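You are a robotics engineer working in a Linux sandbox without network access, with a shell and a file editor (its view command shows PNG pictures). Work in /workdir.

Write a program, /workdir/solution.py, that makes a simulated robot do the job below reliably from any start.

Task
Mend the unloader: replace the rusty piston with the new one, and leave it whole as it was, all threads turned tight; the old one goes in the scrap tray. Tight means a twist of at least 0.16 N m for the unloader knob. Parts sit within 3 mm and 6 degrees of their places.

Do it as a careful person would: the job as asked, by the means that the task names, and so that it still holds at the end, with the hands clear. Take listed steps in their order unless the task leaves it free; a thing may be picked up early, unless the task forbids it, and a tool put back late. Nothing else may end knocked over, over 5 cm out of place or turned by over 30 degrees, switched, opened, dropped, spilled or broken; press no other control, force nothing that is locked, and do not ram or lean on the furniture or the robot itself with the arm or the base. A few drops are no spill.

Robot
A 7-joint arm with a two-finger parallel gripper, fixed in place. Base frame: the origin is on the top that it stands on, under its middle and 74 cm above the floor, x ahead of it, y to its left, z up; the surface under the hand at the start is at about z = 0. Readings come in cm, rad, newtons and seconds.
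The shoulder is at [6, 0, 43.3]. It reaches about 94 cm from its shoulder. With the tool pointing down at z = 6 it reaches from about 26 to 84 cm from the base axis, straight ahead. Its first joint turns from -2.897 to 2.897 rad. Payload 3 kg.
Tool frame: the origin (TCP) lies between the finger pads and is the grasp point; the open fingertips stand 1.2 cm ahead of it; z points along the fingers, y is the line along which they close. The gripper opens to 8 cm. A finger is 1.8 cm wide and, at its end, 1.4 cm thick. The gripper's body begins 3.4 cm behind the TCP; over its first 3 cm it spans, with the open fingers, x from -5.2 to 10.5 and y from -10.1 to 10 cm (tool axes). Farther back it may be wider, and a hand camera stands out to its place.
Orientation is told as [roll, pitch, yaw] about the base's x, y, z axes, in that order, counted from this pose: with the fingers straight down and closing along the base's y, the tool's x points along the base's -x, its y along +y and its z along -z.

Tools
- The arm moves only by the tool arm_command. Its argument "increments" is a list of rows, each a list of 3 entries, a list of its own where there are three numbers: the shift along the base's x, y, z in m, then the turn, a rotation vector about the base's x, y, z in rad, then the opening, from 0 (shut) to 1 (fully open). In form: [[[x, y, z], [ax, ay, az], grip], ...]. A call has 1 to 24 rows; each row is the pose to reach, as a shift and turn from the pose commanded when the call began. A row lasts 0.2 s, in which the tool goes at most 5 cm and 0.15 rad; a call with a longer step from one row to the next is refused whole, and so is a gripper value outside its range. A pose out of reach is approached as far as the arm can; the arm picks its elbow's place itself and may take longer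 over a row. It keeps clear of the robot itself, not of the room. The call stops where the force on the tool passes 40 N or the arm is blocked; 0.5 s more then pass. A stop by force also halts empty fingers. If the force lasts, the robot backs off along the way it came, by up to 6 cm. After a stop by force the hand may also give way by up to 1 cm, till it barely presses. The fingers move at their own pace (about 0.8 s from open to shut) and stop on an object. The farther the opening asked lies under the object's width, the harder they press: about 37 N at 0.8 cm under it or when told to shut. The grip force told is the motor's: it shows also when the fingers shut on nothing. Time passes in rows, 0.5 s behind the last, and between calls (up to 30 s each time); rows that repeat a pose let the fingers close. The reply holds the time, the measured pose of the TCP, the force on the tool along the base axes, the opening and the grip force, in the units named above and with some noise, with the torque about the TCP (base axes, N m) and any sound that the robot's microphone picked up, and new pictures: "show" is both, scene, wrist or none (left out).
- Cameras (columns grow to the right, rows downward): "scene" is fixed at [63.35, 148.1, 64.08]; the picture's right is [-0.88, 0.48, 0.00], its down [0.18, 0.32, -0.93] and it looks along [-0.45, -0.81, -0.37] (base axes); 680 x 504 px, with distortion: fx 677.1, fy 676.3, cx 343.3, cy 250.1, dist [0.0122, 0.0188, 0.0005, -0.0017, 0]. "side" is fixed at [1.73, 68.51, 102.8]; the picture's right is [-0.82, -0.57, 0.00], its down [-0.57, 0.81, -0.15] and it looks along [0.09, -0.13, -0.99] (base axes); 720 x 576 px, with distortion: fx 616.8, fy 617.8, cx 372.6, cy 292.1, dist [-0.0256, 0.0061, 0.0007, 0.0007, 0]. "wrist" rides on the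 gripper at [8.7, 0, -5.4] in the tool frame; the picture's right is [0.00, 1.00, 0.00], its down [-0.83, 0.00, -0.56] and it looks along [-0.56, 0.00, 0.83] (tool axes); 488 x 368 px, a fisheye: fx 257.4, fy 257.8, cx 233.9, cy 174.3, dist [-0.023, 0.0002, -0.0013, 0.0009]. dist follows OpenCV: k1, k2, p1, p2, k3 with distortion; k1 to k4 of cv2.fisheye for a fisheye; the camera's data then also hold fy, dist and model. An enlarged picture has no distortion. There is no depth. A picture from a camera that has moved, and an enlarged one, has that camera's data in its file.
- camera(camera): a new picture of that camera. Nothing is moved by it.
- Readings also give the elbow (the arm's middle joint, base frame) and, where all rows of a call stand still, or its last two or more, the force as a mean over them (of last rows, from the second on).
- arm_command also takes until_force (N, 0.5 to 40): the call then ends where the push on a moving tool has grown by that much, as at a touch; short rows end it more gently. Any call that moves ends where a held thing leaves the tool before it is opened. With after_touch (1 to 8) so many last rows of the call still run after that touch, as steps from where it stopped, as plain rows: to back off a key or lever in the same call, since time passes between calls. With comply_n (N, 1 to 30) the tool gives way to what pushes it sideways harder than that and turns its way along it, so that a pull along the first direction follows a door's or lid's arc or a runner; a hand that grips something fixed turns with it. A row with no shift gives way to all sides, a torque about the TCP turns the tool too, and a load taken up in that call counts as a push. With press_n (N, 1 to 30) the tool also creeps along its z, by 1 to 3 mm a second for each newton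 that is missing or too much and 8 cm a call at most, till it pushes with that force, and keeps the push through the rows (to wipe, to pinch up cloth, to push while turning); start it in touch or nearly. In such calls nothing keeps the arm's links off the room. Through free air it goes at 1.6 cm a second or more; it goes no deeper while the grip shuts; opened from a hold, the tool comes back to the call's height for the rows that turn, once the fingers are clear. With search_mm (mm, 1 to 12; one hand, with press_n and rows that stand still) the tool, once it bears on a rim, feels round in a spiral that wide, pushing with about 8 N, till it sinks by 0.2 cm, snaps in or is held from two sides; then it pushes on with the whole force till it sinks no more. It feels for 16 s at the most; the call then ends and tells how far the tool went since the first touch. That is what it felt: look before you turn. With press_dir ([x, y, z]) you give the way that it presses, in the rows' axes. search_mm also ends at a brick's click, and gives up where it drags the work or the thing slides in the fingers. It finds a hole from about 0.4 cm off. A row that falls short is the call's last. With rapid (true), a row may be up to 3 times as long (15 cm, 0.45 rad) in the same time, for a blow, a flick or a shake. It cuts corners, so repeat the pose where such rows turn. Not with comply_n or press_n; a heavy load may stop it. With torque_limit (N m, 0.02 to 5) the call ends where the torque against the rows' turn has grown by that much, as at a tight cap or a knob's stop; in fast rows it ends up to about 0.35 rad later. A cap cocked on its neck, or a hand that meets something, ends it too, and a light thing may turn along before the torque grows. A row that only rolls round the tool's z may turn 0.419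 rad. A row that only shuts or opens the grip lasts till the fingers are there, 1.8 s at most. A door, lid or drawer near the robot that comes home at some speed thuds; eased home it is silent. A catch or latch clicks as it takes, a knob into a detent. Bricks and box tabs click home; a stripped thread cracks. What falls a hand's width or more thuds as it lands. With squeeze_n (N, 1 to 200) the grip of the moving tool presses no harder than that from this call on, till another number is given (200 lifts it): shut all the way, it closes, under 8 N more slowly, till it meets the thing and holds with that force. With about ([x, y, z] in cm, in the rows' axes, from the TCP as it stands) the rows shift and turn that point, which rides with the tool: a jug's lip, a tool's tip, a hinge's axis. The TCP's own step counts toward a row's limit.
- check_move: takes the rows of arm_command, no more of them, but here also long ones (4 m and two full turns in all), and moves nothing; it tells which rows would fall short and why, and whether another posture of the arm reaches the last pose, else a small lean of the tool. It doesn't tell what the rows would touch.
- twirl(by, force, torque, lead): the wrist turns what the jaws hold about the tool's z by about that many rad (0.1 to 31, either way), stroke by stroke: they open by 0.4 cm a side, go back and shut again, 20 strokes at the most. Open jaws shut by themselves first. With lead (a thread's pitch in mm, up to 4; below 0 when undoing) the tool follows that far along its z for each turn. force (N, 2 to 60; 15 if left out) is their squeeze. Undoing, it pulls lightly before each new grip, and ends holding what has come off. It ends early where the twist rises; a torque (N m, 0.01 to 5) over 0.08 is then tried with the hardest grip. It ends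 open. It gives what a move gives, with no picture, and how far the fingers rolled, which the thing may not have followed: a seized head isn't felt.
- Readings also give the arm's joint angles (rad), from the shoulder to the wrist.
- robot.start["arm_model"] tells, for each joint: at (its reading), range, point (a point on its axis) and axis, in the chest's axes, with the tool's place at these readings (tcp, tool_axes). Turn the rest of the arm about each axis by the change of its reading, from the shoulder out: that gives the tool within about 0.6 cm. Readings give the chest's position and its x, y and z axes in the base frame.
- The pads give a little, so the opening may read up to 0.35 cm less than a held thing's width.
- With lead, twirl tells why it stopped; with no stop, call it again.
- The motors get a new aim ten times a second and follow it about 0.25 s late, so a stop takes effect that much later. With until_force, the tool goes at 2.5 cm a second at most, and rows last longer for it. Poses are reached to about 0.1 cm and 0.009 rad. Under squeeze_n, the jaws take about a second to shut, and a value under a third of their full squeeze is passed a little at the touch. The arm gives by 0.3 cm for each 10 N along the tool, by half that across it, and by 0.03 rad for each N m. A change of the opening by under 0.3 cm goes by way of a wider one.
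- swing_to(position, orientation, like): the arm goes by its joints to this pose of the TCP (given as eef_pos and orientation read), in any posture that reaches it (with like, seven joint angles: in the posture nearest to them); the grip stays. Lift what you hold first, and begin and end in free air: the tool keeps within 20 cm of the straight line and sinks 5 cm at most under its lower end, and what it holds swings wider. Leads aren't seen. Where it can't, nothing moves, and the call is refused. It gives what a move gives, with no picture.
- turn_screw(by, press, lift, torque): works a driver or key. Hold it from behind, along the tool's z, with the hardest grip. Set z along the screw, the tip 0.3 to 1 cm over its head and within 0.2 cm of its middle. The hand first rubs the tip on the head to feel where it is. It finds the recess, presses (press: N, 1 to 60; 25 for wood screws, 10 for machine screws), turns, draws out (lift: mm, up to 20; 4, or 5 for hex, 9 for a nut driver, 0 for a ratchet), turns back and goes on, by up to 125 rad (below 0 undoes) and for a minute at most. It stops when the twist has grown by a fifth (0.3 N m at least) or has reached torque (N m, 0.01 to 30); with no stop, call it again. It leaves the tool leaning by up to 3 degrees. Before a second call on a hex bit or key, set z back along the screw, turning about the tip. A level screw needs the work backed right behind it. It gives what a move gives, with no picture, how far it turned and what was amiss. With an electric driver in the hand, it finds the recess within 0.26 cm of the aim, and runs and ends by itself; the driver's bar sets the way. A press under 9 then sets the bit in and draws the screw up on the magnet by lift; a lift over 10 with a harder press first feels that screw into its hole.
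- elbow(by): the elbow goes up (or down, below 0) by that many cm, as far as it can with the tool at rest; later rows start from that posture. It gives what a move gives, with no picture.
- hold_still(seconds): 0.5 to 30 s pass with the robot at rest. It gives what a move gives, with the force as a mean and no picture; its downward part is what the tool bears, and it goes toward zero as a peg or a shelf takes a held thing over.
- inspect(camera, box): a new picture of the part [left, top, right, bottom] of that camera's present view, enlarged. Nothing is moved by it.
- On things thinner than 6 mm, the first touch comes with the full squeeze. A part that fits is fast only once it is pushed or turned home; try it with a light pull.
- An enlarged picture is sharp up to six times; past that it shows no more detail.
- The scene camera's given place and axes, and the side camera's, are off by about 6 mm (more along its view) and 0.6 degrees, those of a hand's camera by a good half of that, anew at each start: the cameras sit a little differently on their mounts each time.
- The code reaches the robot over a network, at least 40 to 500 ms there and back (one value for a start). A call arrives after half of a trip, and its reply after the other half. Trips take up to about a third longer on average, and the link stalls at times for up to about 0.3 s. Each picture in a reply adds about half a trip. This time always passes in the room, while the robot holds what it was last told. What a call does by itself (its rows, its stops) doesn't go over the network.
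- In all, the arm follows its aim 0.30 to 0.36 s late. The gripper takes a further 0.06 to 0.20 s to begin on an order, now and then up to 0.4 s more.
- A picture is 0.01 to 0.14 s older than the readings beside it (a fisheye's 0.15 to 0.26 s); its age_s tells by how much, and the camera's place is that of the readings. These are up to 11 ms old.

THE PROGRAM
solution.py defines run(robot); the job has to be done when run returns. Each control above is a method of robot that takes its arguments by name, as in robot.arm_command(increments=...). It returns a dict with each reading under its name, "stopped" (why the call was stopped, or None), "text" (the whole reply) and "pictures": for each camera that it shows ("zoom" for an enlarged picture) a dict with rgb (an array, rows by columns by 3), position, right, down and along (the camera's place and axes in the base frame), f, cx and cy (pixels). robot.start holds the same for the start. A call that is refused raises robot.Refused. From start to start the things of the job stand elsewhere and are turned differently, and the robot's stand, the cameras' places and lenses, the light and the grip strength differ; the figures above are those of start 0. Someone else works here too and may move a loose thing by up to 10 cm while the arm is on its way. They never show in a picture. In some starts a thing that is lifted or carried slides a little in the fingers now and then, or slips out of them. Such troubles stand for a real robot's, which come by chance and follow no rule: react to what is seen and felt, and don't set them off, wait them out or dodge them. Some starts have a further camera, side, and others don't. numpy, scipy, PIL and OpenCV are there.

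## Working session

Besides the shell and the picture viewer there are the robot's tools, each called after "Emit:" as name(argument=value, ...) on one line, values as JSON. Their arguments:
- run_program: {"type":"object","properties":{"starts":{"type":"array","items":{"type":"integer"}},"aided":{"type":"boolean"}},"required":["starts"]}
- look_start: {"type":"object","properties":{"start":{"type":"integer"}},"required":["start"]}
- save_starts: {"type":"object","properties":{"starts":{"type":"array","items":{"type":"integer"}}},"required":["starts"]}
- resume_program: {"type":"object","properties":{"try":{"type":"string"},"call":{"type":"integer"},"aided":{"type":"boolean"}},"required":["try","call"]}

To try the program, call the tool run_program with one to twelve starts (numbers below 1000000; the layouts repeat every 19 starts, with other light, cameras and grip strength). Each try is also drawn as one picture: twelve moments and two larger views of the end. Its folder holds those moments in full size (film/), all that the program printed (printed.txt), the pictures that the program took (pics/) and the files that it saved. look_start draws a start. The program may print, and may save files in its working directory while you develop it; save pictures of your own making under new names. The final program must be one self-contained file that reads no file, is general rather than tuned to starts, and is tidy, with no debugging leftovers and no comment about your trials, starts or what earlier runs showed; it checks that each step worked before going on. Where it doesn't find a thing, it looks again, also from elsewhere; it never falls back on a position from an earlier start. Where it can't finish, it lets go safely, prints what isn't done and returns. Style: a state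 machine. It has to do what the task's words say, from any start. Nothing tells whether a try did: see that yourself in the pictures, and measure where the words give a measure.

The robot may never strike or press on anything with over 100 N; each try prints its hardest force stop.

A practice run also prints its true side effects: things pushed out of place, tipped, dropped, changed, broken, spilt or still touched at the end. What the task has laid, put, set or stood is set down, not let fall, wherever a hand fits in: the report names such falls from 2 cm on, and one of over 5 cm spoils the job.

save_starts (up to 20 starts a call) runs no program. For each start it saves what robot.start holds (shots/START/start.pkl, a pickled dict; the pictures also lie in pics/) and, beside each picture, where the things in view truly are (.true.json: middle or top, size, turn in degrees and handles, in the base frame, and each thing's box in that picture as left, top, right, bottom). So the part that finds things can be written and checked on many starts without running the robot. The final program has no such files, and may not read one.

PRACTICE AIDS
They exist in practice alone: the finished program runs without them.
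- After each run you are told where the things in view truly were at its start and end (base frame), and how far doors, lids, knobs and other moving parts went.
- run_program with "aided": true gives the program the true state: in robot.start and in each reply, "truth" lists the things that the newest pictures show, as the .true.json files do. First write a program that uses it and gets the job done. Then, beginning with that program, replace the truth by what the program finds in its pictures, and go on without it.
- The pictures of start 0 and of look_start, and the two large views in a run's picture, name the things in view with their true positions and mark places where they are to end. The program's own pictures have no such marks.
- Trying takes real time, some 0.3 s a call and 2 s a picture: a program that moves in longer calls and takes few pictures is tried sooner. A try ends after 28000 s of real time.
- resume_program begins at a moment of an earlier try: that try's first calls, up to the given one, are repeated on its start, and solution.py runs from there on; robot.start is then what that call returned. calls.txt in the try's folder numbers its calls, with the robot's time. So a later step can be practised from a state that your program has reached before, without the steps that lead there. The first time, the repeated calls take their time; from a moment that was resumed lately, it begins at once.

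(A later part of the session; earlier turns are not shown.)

Emit:
run_program(starts=[104,105,106,108,109,110,111,112,113,114])

```text
start 104: the program ran to its end; ended at 69 s after 39 calls; force stops 0; side effects: none; picture: runs/020_start104/film.png
truly, at the start (base frame, cm): new piston middle [71.0, 21.1, 2.5], turned -148.0 degrees; unloader knob middle [60.0, 11.0, 9.7], turned 180.0 degrees; scrap top [43.5, 9.0, 0.4], turned 177.0 degrees; unloader leaflet middle [50.1, -24.4, 13.3], turned -174.0 degrees; scrap tray middle [43.5, 9.0, 1.6], turned 177.0 degrees
truly, at the end (base frame, cm): new piston middle [71.0, 21.1, 2.5], turned -148.0 degrees; unloader knob middle [60.0, 11.0, 9.7], turned 180.0 degrees; scrap top [43.5, 9.0, 0.4], turned 177.0 degrees; unloader leaflet middle [50.1, -24.4, 13.3], turned -174.0 degrees; manifold nut middle [86.2, 6.2, 1.0], turned 45.0 degrees; scrap tray middle [43.5, 9.0, 1.6], turned 177.0 degrees; manifold nut middle [86.4, 12.5, 1.0], turned 20.0 degrees; water seal middle [91.7, 6.2, 0.5], turned 5.0 degrees; seal housing middle [92.1, 12.5, 0.6], turned 5.0 degrees; pump manifold middle [96.0, -2.5, 2.6], turned -177.0 degrees
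stopped, as the scrap tray or the unloader's plate was not found; not done: new piston to the bench, knob to the bench, spring to the bench, rusty piston to the tray, new piston to the unloader, spring to the unloader, knob to the unloader, tightening the knob

start 105: the program ran to its end; ended at 619 s after 371 calls; force stops 0; side effects: none; picture: runs/020_start105/film.png
truly, at the start (base frame, cm): new piston middle [38.7, -22.5, 2.5], turned 93.0 degrees; unloader knob middle [53.7, -17.0, 9.7], turned 135.0 degrees; scrap top [55.4, -31.7, 0.4], turned -61.0 degrees
truly, at the end (base frame, cm): new piston middle [53.7, -17.0, 7.9], turned 149.0 degrees; unloader knob middle [53.7, -17.0, 9.7], turned -101.0 degrees; rusty piston middle [55.3, -32.0, 2.9], turned 53.0 degrees; scrap top [55.4, -31.7, 0.4], turned -61.0 degrees; scrap tray middle [55.4, -31.7, 1.6], turned -61.0 degrees; unloader leaflet middle [28.8, -35.0, 13.3], turned 129.0 degrees; manifold nut middle [73.5, -34.6, 1.0], turned -25.0 degrees; manifold nut middle [68.9, -38.9, 1.0], turned 0.0 degrees; seal housing middle [77.5, -38.6, 0.6], turned -40.0 degrees; water seal middle [72.8, -42.8, 0.5], turned -40.0 degrees; pump manifold middle [69.7, -52.0, 2.6], turned 138.0 degrees; water seal middle [76.9, -46.9, 0.5], turned 3.0 degrees; seal housing middle [81.6, -42.7, 0.6], turned 3.0 degrees
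the new piston is at the bench
the knob is at the bench
the spring is at the bench
the rusty piston is at the tray
the new piston is at the unloader
the spring is at the unloader
the knob is at the unloader
the knob took a twist of 0.51 N m
done: the new piston is in, the knob is tight and the rusty piston is in the tray

start 106: the program ran to its end; ended at 714 s after 431 calls; force stops 0; side effects: none; picture: runs/020_start106/film.png
truly, at the start (base frame, cm): new piston middle [50.1, 34.0, 2.5], turned -75.0 degrees; unloader knob middle [60.0, 21.0, 9.7], turned 180.0 degrees; scrap top [43.5, 19.0, 0.4], turned 177.0 degrees; trigger lock middle [18.4, 72.0, 1.0], turned 85.0 degrees
truly, at the end (base frame, cm): new piston middle [60.0, 21.0, 7.9], turned -75.0 degrees; unloader knob middle [60.0, 21.0, 9.7], turned 162.0 degrees; rusty piston middle [43.6, 19.3, 2.9], turned -174.0 degrees; scrap top [43.5, 19.0, 0.4], turned 177.0 degrees; scrap tray middle [43.5, 19.0, 1.6], turned 177.0 degrees; manifold nut middle [86.4, 22.5, 1.0], turned 20.0 degrees; manifold nut middle [86.2, 16.2, 1.0], turned 45.0 degrees; unloader leaflet middle [57.8, -14.0, 13.3], turned 177.0 degrees; seal housing middle [92.1, 22.5, 0.6], turned 5.0 degrees; water seal middle [91.7, 16.2, 0.5], turned 5.0 degrees; pump manifold middle [96.0, 7.5, 2.6], turned -177.0 degrees; water seal middle [97.5, 16.2, 0.5], turned 48.0 degrees; seal housing middle [97.9, 22.5, 0.6], turned 48.0 degrees
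the new piston is at the bench
the knob is at the bench
the spring is at the bench
the rusty piston is at the tray
the new piston is at the unloader
the spring is at the unloader
insert: the part left the fingers
insert: the part left the fingers
the knob has slid by 0.4 cm and 0.03 rad in the fingers
the knob is at the unloader
the knob took a twist of 0.51 N m
done: the new piston is in, the knob is tight and the rusty piston is in the tray

start 108: the program ran to its end; ended at 980 s after 576 calls; force stops 0; side effects: none; picture: runs/020_start108/film.png
truly, at the start (base frame, cm): new piston middle [10.7, -53.4, 2.5], turned -109.0 degrees; unloader knob middle [26.0, -50.0, 9.7], turned 90.0 degrees; scrap top [24.0, -33.5, 0.4], turned 87.0 degrees; scrap tray middle [24.0, -33.5, 1.6], turned 87.0 degrees
truly, at the end (base frame, cm): new piston middle [26.0, -50.0, 7.9], turned -109.0 degrees; unloader knob middle [26.0, -50.0, 9.7], turned -139.0 degrees; rusty piston middle [24.2, -33.6, 2.9], turned 96.0 degrees; scrap top [24.0, -33.5, 0.4], turned 87.0 degrees; scrap tray middle [24.0, -33.5, 1.6], turned 87.0 degrees; manifold nut middle [27.5, -76.4, 1.0], turned -70.0 degrees; manifold nut middle [21.2, -76.2, 1.0], turned -45.0 degrees; unloader leaflet middle [-7.1, -56.5, 13.3], turned 100.0 degrees; seal housing middle [27.5, -82.1, 0.6], turned -85.0 degrees; water seal middle [21.2, -81.7, 0.5], turned -85.0 degrees; pump manifold middle [12.5, -86.0, 2.6], turned 93.0 degrees; water seal middle [21.2, -87.5, 0.5], turned -42.0 degrees; seal housing middle [27.5, -87.9, 0.6], turned -42.0 degrees
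the new piston is at the bench
the knob is at the bench
the spring is at the bench
the rusty piston is at the tray
the new piston is at the unloader
insert: the part left the fingers
the spring has slid by 2.0 cm and 0.02 rad in the fingers
insert: the part left the fingers
lift: the part left the fingers
pick_up: a move stopped short: out of reach
lift: the part left the fingers
insert: the part left the fingers
the spring has slid by 0.1 cm and 2.00 rad in the fingers
put_on_bench: the part left the fingers
pick_up: the spring is not between the fingers
the spring is at the unloader
the knob is at the unloader
the knob took a twist of 0.41 N m
done: the new piston is in, the knob is tight and the rusty piston is in the tray

start 109: the program ran to its end; ended at 518 s after 339 calls; force stops 0; side effects: none; picture: runs/020_start109/film.png
truly, at the start (base frame, cm): new piston middle [61.9, -28.4, 2.5], turned 49.0 degrees; unloader knob middle [46.7, -24.0, 9.7], turned 135.0 degrees; scrap top [33.6, -13.8, 0.4], turned 132.0 degrees; scrap tray middle [33.6, -13.8, 1.6], turned 132.0 degrees
truly, at the end (base frame, cm): new piston middle [46.7, -24.0, 7.9], turned 49.0 degrees; unloader knob middle [46.7, -24.0, 9.7], turned -79.0 degrees; rusty piston middle [33.6, -13.9, 2.9], turned 70.0 degrees; scrap top [33.6, -13.8, 0.4], turned 132.0 degrees; unloader leaflet middle [32.2, -38.3, 13.3], turned 136.0 degrees; scrap tray middle [33.6, -13.8, 1.6], turned 132.0 degrees; manifold nut middle [66.4, -41.6, 1.0], turned -25.0 degrees; manifold nut middle [61.8, -45.9, 1.0], turned 0.0 degrees; seal housing middle [70.4, -45.7, 0.6], turned -40.0 degrees; water seal middle [65.7, -49.8, 0.5], turned -40.0 degrees; pump manifold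 middle [62.6, -59.0, 2.6], turned 138.0 degrees; water seal middle [69.8, -53.9, 0.5], turned 3.0 degrees; seal housing middle [74.5, -49.8, 0.6], turned 3.0 degrees
the new piston is at the bench
the knob is at the bench
the spring is at the bench
the rusty piston is at the tray
the new piston is at the unloader
the spring is at the unloader
the knob is at the unloader
the knob took a twist of 0.40 N m
done: the new piston is in, the knob is tight and the rusty piston is in the tray

start 110: the program ran to its end; ended at 559 s after 358 calls; force stops 0; side effects: none; picture: runs/020_start110/film.png
truly, at the start (base frame, cm): new piston middle [47.9, -37.1, 2.5], turned -71.0 degrees; unloader knob middle [43.1, -27.6, 9.7], turned 135.0 degrees; scrap top [30.1, -17.3, 0.4], turned 132.0 degrees; unloader leaflet middle [24.4, -50.6, 13.3], turned 142.0 degrees; scrap tray middle [30.1, -17.3, 1.6], turned 132.0 degrees
truly, at the end (base frame, cm): new piston middle [43.2, -27.6, 7.9], turned -40.0 degrees; unloader knob middle [43.1, -27.6, 9.7], turned -142.0 degrees; rusty piston middle [30.3, -17.3, 2.9], turned 68.0 degrees; scrap top [30.1, -17.3, 0.4], turned 132.0 degrees; scrap tray middle [30.1, -17.3, 1.6], turned 132.0 degrees; unloader leaflet middle [24.4, -50.6, 13.3], turned 142.0 degrees; manifold nut middle [62.9, -45.2, 1.0], turned -25.0 degrees; manifold nut middle [58.3, -49.5, 1.0], turned 0.0 degrees; seal housing middle [66.9, -49.2, 0.6], turned -40.0 degrees; water seal middle [62.2, -53.4, 0.5], turned -40.0 degrees; pump manifold middle [59.1, -62.6, 2.6], turned 138.0 degrees; water seal middle [66.3, -57.5, 0.5], turned 3.0 degrees; seal housing middle [71.0, -53.3, 0.6], turned 3.0 degrees
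the new piston is at the bench
put_on_bench: the part left the fingers
the knob is at the bench
the spring is at the bench
the rusty piston is at the tray
the new piston is at the unloader
the spring is at the unloader
the knob is at the unloader
the knob took a twist of 0.39 N m
done: the new piston is in, the knob is tight and the rusty piston is in the tray

start 111: the program ran to its end; ended at 72 s after 39 calls; force stops 0; side effects: none; picture: runs/020_start111/film.png
truly, at the start (base frame, cm): new piston middle [50.0, -14.4, 2.5], turned -82.0 degrees; unloader knob middle [43.1, -20.5, 9.7], turned 135.0 degrees; scrap top [30.1, -10.2, 0.4], turned 132.0 degrees; unloader leaflet middle [18.6, -34.2, 13.3], turned 152.0 degrees; pump manifold middle [59.1, -55.5, 2.6], turned 138.0 degrees; manifold nut middle [58.3, -42.4, 1.0], turned 0.0 degrees
truly, at the end (base frame, cm): new piston middle [50.0, -14.4, 2.5], turned -82.0 degrees; unloader knob middle [43.1, -20.5, 9.7], turned 135.0 degrees; scrap top [30.1, -10.2, 0.4], turned 132.0 degrees; unloader leaflet middle [18.6, -34.2, 13.3], turned 152.0 degrees; manifold nut middle [58.3, -42.4, 1.0], turned 0.0 degrees; scrap tray middle [30.1, -10.2, 1.6], turned 132.0 degrees; manifold nut middle [62.9, -38.1, 1.0], turned -25.0 degrees; water seal middle [62.2, -46.3, 0.5], turned -40.0 degrees; seal housing middle [66.9, -42.1, 0.6], turned -40.0 degrees; pump manifold middle [59.1, -55.5, 2.6], turned 138.0 degrees
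stopped, as the scrap tray or the unloader's plate was not found; not done: new piston to the bench, knob to the bench, spring to the bench, rusty piston to the tray, new piston to the unloader, spring to the unloader, knob to the unloader, tightening the knob

start 112: the program ran to its end; ended at 602 s after 363 calls; force stops 0; side effects: none; picture: runs/020_start112/film.png
truly, at the start (base frame, cm): new piston middle [52.4, -11.1, 2.5], turned -158.0 degrees; unloader knob middle [57.3, -20.5, 9.7], turned 135.0 degrees; scrap top [63.9, -31.5, 0.4], turned -158.0 degrees; unloader leaflet middle [37.8, -42.2, 13.3], turned 138.0 degrees
truly, at the end (base frame, cm): new piston middle [57.3, -20.5, 7.9], turned 166.0 degrees; unloader knob middle [57.3, -20.5, 9.7], turned -76.0 degrees; rusty piston middle [63.9, -31.6, 2.9], turned -175.0 degrees; scrap top [63.9, -31.5, 0.4], turned -158.0 degrees; scrap tray middle [63.9, -31.5, 1.6], turned -158.0 degrees; unloader leaflet middle [37.8, -42.2, 13.3], turned 138.0 degrees; manifold nut middle [77.0, -38.1, 1.0], turned -25.0 degrees; manifold nut middle [72.4, -42.4, 1.0], turned 0.0 degrees; seal housing middle [81.1, -42.1, 0.6], turned -40.0 degrees; water seal middle [76.3, -46.3, 0.5], turned -40.0 degrees; pump manifold middle [73.2, -55.5, 2.6], turned 138.0 degrees; water seal middle [80.4, -50.4, 0.5], turned 3.0 degrees; seal housing middle [85.2, -46.2, 0.6], turned 3.0 degrees
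the new piston is at the bench
the knob is at the bench
the spring is at the bench
the rusty piston has slid by 1.0 cm and 0.02 rad in the fingers
the rusty piston is at the tray
the new piston is at the unloader
the spring is at the unloader
the knob is at the unloader
the knob took a twist of 0.44 N m
done: the new piston is in, the knob is tight and the rusty piston is in the tray

start 113: the program ran to its end; ended at 356 s after 196 calls; force stops 0; side effects: none; picture: runs/020_start113/film.png
truly, at the start (base frame, cm): new piston middle [47.1, 35.2, 2.5], turned 135.0 degrees; unloader knob middle [48.8, 43.1, 9.7], turned -135.0 degrees; scrap top [38.5, 30.0, 0.4], turned -138.0 degrees; scrap tray middle [38.5, 30.0, 1.6], turned -138.0 degrees
truly, at the end (base frame, cm): new piston middle [47.1, 35.2, 2.5], turned 135.0 degrees; unloader knob middle [48.8, 43.1, 9.7], turned -135.0 degrees; scrap top [38.5, 30.0, 0.4], turned -138.0 degrees; manifold nut middle [70.7, 58.3, 1.0], turned 90.0 degrees; manifold nut middle [66.4, 62.8, 1.0], turned 65.0 degrees; water seal middle [74.6, 62.1, 0.5], turned 50.0 degrees; seal housing middle [70.4, 66.9, 0.6], turned 50.0 degrees; pump manifold middle [83.8, 59.0, 2.6], turned -132.0 degrees; water seal middle [78.7, 66.2, 0.5], turned 93.0 degrees; seal housing middle [74.5, 71.0, 0.6], turned 93.0 degrees; water seal middle [82.8, 70.3, 0.5], turned 62.0 degrees; seal housing middle [78.6, 75.1, 0.6], turned 62.0 degrees; unloader leaflet middle [64.5, 16.4, 13.3], turned -150.0 degrees; scrap tray middle [38.5, 30.0, 1.6], turned -138.0 degrees
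stopped, as the new piston was not found; not done: new piston to the bench, knob to the bench, spring to the bench, rusty piston to the tray, new piston to the unloader, spring to the unloader, knob to the unloader, tightening the knob

start 114: the program ran to its end; ended at 541 s after 374 calls; force stops 0; side effects: none; picture: runs/020_start114/film.png
truly, at the start (base frame, cm): new piston middle [4.2, 58.8, 2.5], turned -85.0 degrees; unloader knob middle [13.5, 50.2, 9.7], turned -135.0 degrees; scrap top [3.2, 37.1, 0.4], turned -138.0 degrees; scrap tray middle [3.2, 37.1, 1.6], turned -138.0 degrees
truly, at the end (base frame, cm): new piston middle [13.5, 50.2, 7.9], turned -85.0 degrees; unloader knob middle [13.5, 50.2, 9.7], turned -16.0 degrees; rusty piston middle [2.8, 37.1, 2.9], turned 156.0 degrees; scrap top [3.2, 37.1, 0.4], turned -138.0 degrees; scrap tray middle [3.2, 37.1, 1.6], turned -138.0 degrees; manifold nut middle [31.1, 69.9, 1.0], turned 65.0 degrees; manifold nut middle [35.4, 65.3, 1.0], turned 90.0 degrees; unloader leaflet middle [40.2, 25.8, 13.3], turned -135.0 degrees; seal housing middle [35.1, 73.9, 0.6], turned 50.0 degrees; water seal middle [39.3, 69.2, 0.5], turned 50.0 degrees; pump manifold middle [48.5, 66.1, 2.6], turned -132.0 degrees; water seal middle [43.4, 73.3, 0.5], turned 93.0 degrees; seal housing middle [39.2, 78.0, 0.6], turned 93.0 degrees
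the new piston is at the bench
the knob is at the bench
the spring is at the bench
the rusty piston is at the tray
the new piston is at the unloader
the spring is at the unloader
the knob is at the unloader
the knob took a twist of 0.43 N m
done: the new piston is in, the knob is tight and the rusty piston is in the tray
```

```bash
cd /workdir; ls; wc -l src/*; cat mk.sh; ls runs | tail -30
```

```text
cal.pkl
cal2.pkl
dev_tail.py
dl.py
dv.py
e1.py
e2.py
e3.py
e4.py
e5.py
e6.py
e7.py
e8.py
lg.py
lib0.py
lib1.py
logw.py
mk.sh
mont.py
ov.py
p1.py
p2.py
p3.py
pics
plt.py
rep.py
runs
shots
sm.py
solution.py
src
start0
t1.py
t10.py
t11.py
t12.py
t13.py
t14.py
t15.py
t16.py
t17.py
t18.py
t19.py
t2.py
t20.py
t21.py
t22.py
t23.py
t24.py
t25.py
t26.py
t27.py
t28.py
t29.py
t3.py
t30.py
t31.py
t32.py
t33.py
t34.py
t4.py
t5.py
t6.py
t7.py
t8.py
t9.py
v
v1.py
v2.py
v3.py
x1.py
x2.py
   53 src/a_head.py
  285 src/b_vision.py
  250 src/c_arm.py
  175 src/d_bench.py
  252 src/e_plan.py
  574 src/f_job.py
 1589 total
#!/bin/bash
# mk.sh final | dev [extra.py]
cd /workdir
if [ "$1" = final ]; then cat src/*.py > solution.py; else cat src/*.py dev_tail.py $2 > solution.py; fi
python -c "import ast;ast.parse(open('solution.py').read())" && wc -l solution.py
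018_start21
018_start22
018_start3
018_start4
018_start5
018_start6
018_start7
018_start8
019_start0
019_start10
019_start11
019_start13
019_start14
019_start15
019_start16
019_start17
019_start18
019_start27
019_start6
019_start9
020_start104
020_start105
020_start106
020_start108
020_start109
020_start110
020_start111
020_start112
020_start113
020_start114
```

```bash
cd /workdir; cat src/a_head.py src/b_vision.py
```

```text
"""Mends the unloader: knob and spring off, rusty piston to the scrap tray, new piston in,
spring and knob back on, knob turned tight.  Lengths are in cm, angles in rad."""
from contextlib import suppress
from dataclasses import dataclass, field

import cv2
import numpy as np
from scipy import ndimage
from scipy.optimize import least_squares
from scipy.spatial.transform import Rotation

EAST, NORTH, UP = np.eye(3)
TOOL_DOWN = np.diag([-1.0, 1.0, -1.0])      # the tool's axes at orientation [0, 0, 0]
RANDOM = np.random.default_rng(0)


def unit(v):
    return v / np.maximum(np.linalg.norm(v, axis=-1, keepdims=True), 1e-9)


def dot(a, b):
    return np.sum(a * b, axis=-1, keepdims=True)


def wrap(angle):
    return (angle + np.pi) % (2 * np.pi) - np.pi


def ramp(x, low, high):
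    return np.clip((x - low) / (high - low), 0, 1)


def heading(angle):
    return np.stack([np.cos(angle), np.sin(angle), np.zeros_like(angle)], axis=-1)


def bearing(v):
    return np.arctan2(v[1], v[0])


def at_height(point, z):
    return np.array([point[0], point[1], z], float)


def apart(a, b):
    """Distance as seen from above."""
    return np.linalg.norm(a[..., :2] - b[..., :2], axis=-1)


def lattice(*ranges):
    return np.stack(np.meshgrid(*ranges, indexing="ij"), axis=-1).reshape(-1, len(ranges))


# ---------------------------------------------------------------- pictures

# How well a pixel fits a colour, from r = log(R/G), b = log(B/G) and light = log(G).
COLOURS = {
    "deep red": lambda r, b, light: ramp(r, 0.3, 0.7) * ramp(r + 2 * b, 0.05, 0.4),
    "red": lambda r, b, light: (ramp(r, 0.1, 0.3) * ramp(r + b, -0.08, 0.17)
                                * ramp(r + 2 * b, -0.7, -0.35)),
    "yellow": lambda r, b, light: ramp(-b, 0.45, 0.85) * ramp(-r, -0.7, -0.45),
    "green": lambda r, b, light: ramp(-r, 0.0, 0.4) * ramp(-r - b, 0.15, 0.45),
    "brown": lambda r, b, light: (ramp(r, 0.26, 0.38) * ramp(r + b, -0.4, -0.22)
                                  * ramp(-light - 3 * r, -6.1, -5.7)),
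    "orange": lambda r, b, light: (ramp(r, 0.3, 0.45) * ramp(-r - 2 * b, -0.5, -0.25)
                                   * ramp(r + b, -0.05, 0.1)),
    "wood": lambda r, b, light: (ramp(-abs(r - 0.16), -0.17, -0.12) * ramp(r - b, 0.17, 0.25)
                                 * ramp(b, -0.62, -0.52) * ramp(light, 3.5, 3.9)),
    "white": lambda r, b, light: ramp(-np.hypot(r, b), -0.24, -0.16) * ramp(light, 4.3, 4.6),
    "steel": lambda r, b, light: ramp(b - r, -0.32, -0.16) * ramp(r, -0.25, -0.15),
    "grey": lambda r, b, light: ramp(b - r, -0.15, -0.03) * ramp(-light, -5.0, -4.7),
}
WOOD_TINT = np.array([0.16, 0.0, -0.32])


class Picture:
    """A camera's picture, with the camera's model and its colour layers."""

    def __init__(self, data, tool=np.eye(3), shift=np.zeros(3), cast=np.zeros(3)):
        self.tool = tool
        self.eye = data["position"] + tool @ shift
        self.axes = np.array([data["right"], data["down"], data["along"]])
        self.focal = np.array([data["f"], data.get("fy", data["f"])])
        self.middle = np.array([data["cx"], data["cy"]])
        self.fisheye = data.get("model") == "fisheye"
        self.dist = np.array(data.get("dist", np.zeros(5)), float)
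        rgb = cv2.GaussianBlur(data["rgb"].astype(np.float32), (0, 0), 0.7)
        self.log = np.log(rgb + 8) - cast.astype(np.float32)
        self.size = np.array(rgb.shape[1::-1])
        self.layers = {}

    def project(self, points):
        local = (points - self.eye) @ self.axes.T
        k = self.dist
        if self.fisheye:
            aside = np.maximum(np.linalg.norm(local[..., :2], axis=-1, keepdims=True), 1e-9)
            angle = np.arctan2(aside, local[..., 2:])
            flat = local[..., :2] / aside * angle * np.polyval([*k[::-1], 1], angle ** 2)
        else:
            flat = local[..., :2] / np.maximum(local[..., 2:], 1e-3)
            if k.any():
                flat = flat * np.polyval([k[4], k[1], k[0], 1], np.minimum(dot(flat, flat), 1))
        return flat * self.focal + self.middle

    def on_level(self, pixels, z):
        """Where the rays through these pixels meet the height z."""
        pixels = np.array(pixels, float).reshape(-1, 1, 2)
        matrix = np.array([[self.focal[0], 0, self.middle[0]],
                           [0, self.focal[1], self.middle[1]], [0, 0, 1]])
        model = cv2.fisheye if self.fisheye else cv2
        flat = model.undistortPoints(pixels, matrix, self.dist)[:, 0]
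        rays = np.c_[flat, np.ones(len(flat))] @ self.axes
        return self.eye + rays * (z - self.eye[2]) / np.minimum(rays[:, 2:], -1e-3)

    def shows(self, points, border=0):
        pixels = self.project(points)
        return np.all((pixels >= border) & (pixels <= self.size - 1 - border), axis=-1)

    def scale(self, point):
        """Pixels for each cm at that point."""
        return self.focal[0] / np.linalg.norm(point - self.eye)

    def colour(self, name):
        if name not in self.layers:
            red, green, blue = cv2.split(self.log)
            self.layers[name] = COLOURS[name](red - green, blue - green, green)
        return self.layers[name]

    def sample(self, layer, points):
        pixels = self.project(points).astype(np.float32)
        grid = pixels.reshape(-1, pixels.shape[-2], 2)
        values = cv2.remap(layer, grid, None, cv2.INTER_LINEAR, borderMode=cv2.BORDER_REPLICATE)
        return values.reshape(pixels.shape[:-1] + layer.shape[2:])

    def blobs(self, name, smallest, largest, z, within=1):
        """Patches of a colour, as points at the height z; their areas are bounded in cm^2."""
        mask = (self.colour(name) * within > 0.4).astype(np.uint8)
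        mask = cv2.morphologyEx(mask, cv2.MORPH_CLOSE, np.ones((3, 3), np.uint8))
        count, _, stats, middles = cv2.connectedComponentsWithStats(mask)
        if count < 2:
            return []
        found = zip(self.on_level(middles[1:], z), stats[1:, cv2.CC_STAT_AREA])
        return [point for point, area in found if smallest < area / self.scale(point) ** 2 < largest]

    def wood_cast(self):
        """The camera's colour cast, judged by the bench's wood."""
        wood = self.log[self.colour("wood") > 0.5]
        if len(wood) < 2000:
            return np.zeros(3)
        return np.clip(np.median(wood - wood[:, 1:2], axis=0) - WOOD_TINT, -0.1, 0.1)


# ---------------------------------------------------------------- fitting round parts

@dataclass
class Pose:
    """A round part's middle and its axis, from foot to top."""
    centre: np.ndarray
    axis: np.ndarray = field(default_factory=UP.copy)
    score: float = 0.0

    @property
    def tilt(self):
        return np.arccos(np.clip(self.axis[2], -1, 1))


@dataclass
class Shape:
    """A round part: its profile as (radius, height) corners, its rings as (height, width) if
    only they have the colour, and whether its foot is an open mouth."""
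    colour: str
    profile: tuple
    rings: tuple = ()
    mouth: bool = False

    def __post_init__(self):
        self.radius = max(r for r, _ in self.profile)
        self.length = self.profile[-1][1]

    def half_height(self, axis):
        """How far its middle is above what it rests on."""
        rise = np.minimum(abs(axis[..., 2]), 1)
        return rise * self.length / 2 + np.sqrt(1 - rise ** 2) * self.radius

    def skin(self, pose):
        """Points all over it."""
        first = unit(np.cross(pose.axis, [0.6, 0.7, 0.01]))
        angle, along = lattice(np.arange(10) * np.pi / 5, np.linspace(-0.5, 0.5, 5)).T[:, :, None]
        radial = np.cos(angle) * first + np.sin(angle) * np.cross(pose.axis, first)
        return pose.centre + self.radius * radial + self.length * along * pose.axis

    def edges(self, centre, axis, eye, reach):
        """The edges seen from eye, for many poses at once: their points, outward directions,
        weights as a step in the part's colour and weights as any step."""
        centre, axis = centre[:, None], axis[:, None]
        sight = eye - centre
        front = unit(sight - dot(sight, axis) * axis)
        side = np.cross(axis, front)
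        distance = dot(sight, front)
        above = dot(sight, axis) + self.length / 2
        angles = (np.arange(20)[:, None] + 0.5) * np.pi / 10
        pieces = []

        def add(radial, r, z, tangent, outward, coloured, plain, band=0.0):
            points = centre + r * radial + (z - self.length / 2) * axis
            across = unit(np.cross(tangent, points - eye))
            across = across * np.sign(dot(across, outward))
            if band:
                points = points + across * np.maximum(reach, band / 2 * dot(across, outward))
            ones = np.ones(points.shape[:2] + (1,))
            pieces.append((points, across, coloured * ones, plain * ones))

        def facing(normal, r, z):
            return normal[0] * (distance * np.cos(angles) - r) + normal[1] * (above - z)

        corners = np.array([(0, 0), *self.profile, (0, self.length)], float)
        steps = np.diff(corners, axis=0)
        normals = unit(steps[:, ::-1] * [1, -1])
        radial = np.cos(angles) * front + np.sin(angles) * side
        around = np.cos(angles) * side - np.sin(angles) * front
        painted = float(not self.rings)
        for (r, z), lower, upper in zip(self.profile, normals, normals[1:]):
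            if lower[0] * upper[1] - lower[1] * upper[0] > 0.45:
                first, second = (ramp(facing(n, r, z), -0.5, 0.5) for n in (lower, upper))
                rim, crease = abs(first - second), first * second
                outward = (lower + upper)[0] * radial + (lower + upper)[1] * axis
                arc = r * np.pi / 10
                add(radial, r, z, around, outward, painted * rim * arc, (rim + 0.3 * crease) * arc)
        for (r, z), (widening, rise) in zip(corners, steps):
            if rise > 0.5 and abs(widening) < 0.2:
                share = (np.arange(8)[:, None] + 0.5) / 8
                cosine = np.minimum(r / distance, 1)
                for sign in (-1, 1):
                    limb = cosine * front + sign * np.sqrt(1 - cosine ** 2) * side
                    add(limb, r + share * widening, z + share * rise, axis, limb,
                        painted * rise / 8, rise / 8)
        for z, band in self.rings:
            seen = ramp(facing((1, 0), self.radius, z), 0, 0.3 * distance) * self.radius * np.pi / 10
            for sign in (-1, 1):
                add(radial, self.radius, z, around, sign * axis, seen, 0, band)
        return [np.concatenate(column, axis=1) for column in zip(*pieces)]

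    def match(self, picture, centre, axis, reach):
        """How well the picture's edges, felt reach cm to either side, fit each pose (up to 1)."""
        scale = picture.scale(centre[0])
        reach = max(reach, 1 / scale)
        key = (self.colour, round(reach * scale))
        if key not in picture.layers:
            widening = round(max(0, reach - 0.08) * scale / 2) if self.rings else 0
            colour = cv2.dilate(picture.colour(self.colour), np.ones((2 * widening + 1,) * 2))
            picture.layers[key] = cv2.GaussianBlur(np.dstack([colour, picture.log]), (0, 0), key[1] / 2)
        points, across, coloured, plain = self.edges(centre, axis, picture.eye, reach)
        step = (picture.sample(picture.layers[key], points - reach * across)
                - picture.sample(picture.layers[key], points + reach * across))
        contrast = np.linalg.norm(step[..., 1:], axis=-1)
        by_colour = np.sum(coloured[..., 0] * step[..., 0], axis=1) / (coloured.sum((1, 2)) + 0.5)
        by_edge = np.sum(plain[..., 0] * contrast / (contrast + 0.25), axis=1) / plain.sum((1, 2))
        total = 0.6 * by_colour + 0.4 * by_edge
        if self.mouth:
            ends = centre[:, None] + axis[:, None] * np.array([[-0.5], [0.5]]) * self.length
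            facing = dot(unit(picture.eye - ends), axis[:, None])[..., 0] * [-1, 1]
            painted = picture.sample(picture.layers[key], ends)[..., 0]
            total -= 0.2 * np.sum(ramp(facing, 0.1, 0.4) * abs(painted - [0, 1]), axis=1)
        return total


def climb(score, count, stages, crowd=120):
    """Maximises score(trials, stage) over count numbers of about unit size, by keeping the
    best of random trials again and again."""
    mean, spread = np.zeros(count), np.eye(count)
    for stage in stages:
        for _ in range(5):
            trials = RANDOM.multivariate_normal(mean, spread, crowd, check_valid="ignore")
            trials[0] = mean
            merit = score(trials, stage) - 0.004 * np.sum(trials ** 2, axis=1)
            best = trials[np.argsort(-merit)[:crowd // 8]]
            spread = 0.3 * spread + 0.8 * (best - mean).T @ (best - mean) / len(best)
            mean = best.mean(axis=0)
    return mean, float(score(mean[None], stages[-1])[0])


def fit(shape, pictures, pose, slides, leans=(), stages=(0.3, 0.15, 0.08, 0.05)):
    """The best pose near pose; its centre may go along slides and its axis along leans."""
    ways = np.array([[*s, 0, 0, 0] for s in slides] + [[0, 0, 0, *s] for s in leans], float)

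    def poses(trials):
        change = trials @ ways
        return pose.centre + change[:, :3], unit(pose.axis + change[:, 3:])

    def score(trials, reach):
        return np.mean([shape.match(p, *poses(trials), reach) for p in pictures], axis=0)

    best, value = climb(score, len(ways), stages)
    centre, axis = poses(best[None])
    return Pose(centre[0], axis[0], value)


def fit_any(shape, pictures, centres, axes, tries=4):
    """The best pose of all, from a heap of guesses; only several views let it leave their level."""
    scores = np.mean([np.concatenate([shape.match(p, centres[i:i + 500], axes[i:i + 500], 0.3)
                                      for i in range(0, len(axes), 500)]) for p in pictures], axis=0)
    found = []
    for _ in range(tries):
        best = np.argmax(scores)
        pose = Pose(centres[best], axes[best])
        if len(pictures) > 1:
            first = unit(np.cross(pose.axis, [0.6, 0.7, 0.01]))
            leans = 0.25 * np.array([first, np.cross(pose.axis, first)])
            found.append(fit(shape, pictures, pose, 0.4 * np.eye(3), leans))
        else:
            leans = [0.25 * np.cross(UP, pose.axis)]
            found.append(fit(shape, pictures, pose, [0.4 * EAST, 0.4 * NORTH], leans, (0.3, 0.15)))
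        scores[(np.linalg.norm(centres - pose.centre, axis=1) < 1.5) & (axes @ pose.axis > 0.8)] = -1
    return max(found, key=lambda pose: pose.score)


def fit_mount(shape, pictures, pose):
    """From views all round an upright part: its place and the hand camera's shift (tool axes)."""
    def score(trials, reach):
        centres = pose.centre + 0.4 * trials[:, :2] @ [EAST, NORTH]
        axes = np.tile(UP, (len(trials), 1))
        return np.mean([shape.match(p, centres - 0.4 * trials[:, 2:] @ p.tool.T, axes, reach)
                        for p in pictures], axis=0)

    best, value = climb(score, 5, (0.4, 0.2, 0.1, 0.05, 0.05))
    return Pose(pose.centre + 0.4 * best[:2] @ [EAST, NORTH], score=value), 0.4 * best[2:]


PISTON_PROFILE = ((0.76, 0), (0.9, 0.15), (0.9, 3.8), (0.59, 3.85), (0.59, 4.88), (0.48, 5.0))
KNOB = Shape("red", ((1.9, 0), (1.9, 1.0), (2.0, 1.5), (2.0, 5.35), (1.67, 5.8)), mouth=True)
SPRING = Shape("yellow", ((0.87, 0), (1.0, 0.12), (1.0, 2.68), (0.87, 2.8)))
OLD_PISTON = Shape("brown", PISTON_PROFILE)
NEW_PISTON = Shape("green", PISTON_PROFILE, ((0.66, 0.24), (1.67, 0.24)))
# What tells the pistons when they sit in the bore.
OLD_CROWN = Shape("brown", ((0.9, 0), (0.9, 1.3), (0.59, 1.35), (0.59, 2.38), (0.48, 2.5)))
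NEW_CROWN = Shape("steel", ((0.59, 0), (0.5, 0.1)))
```

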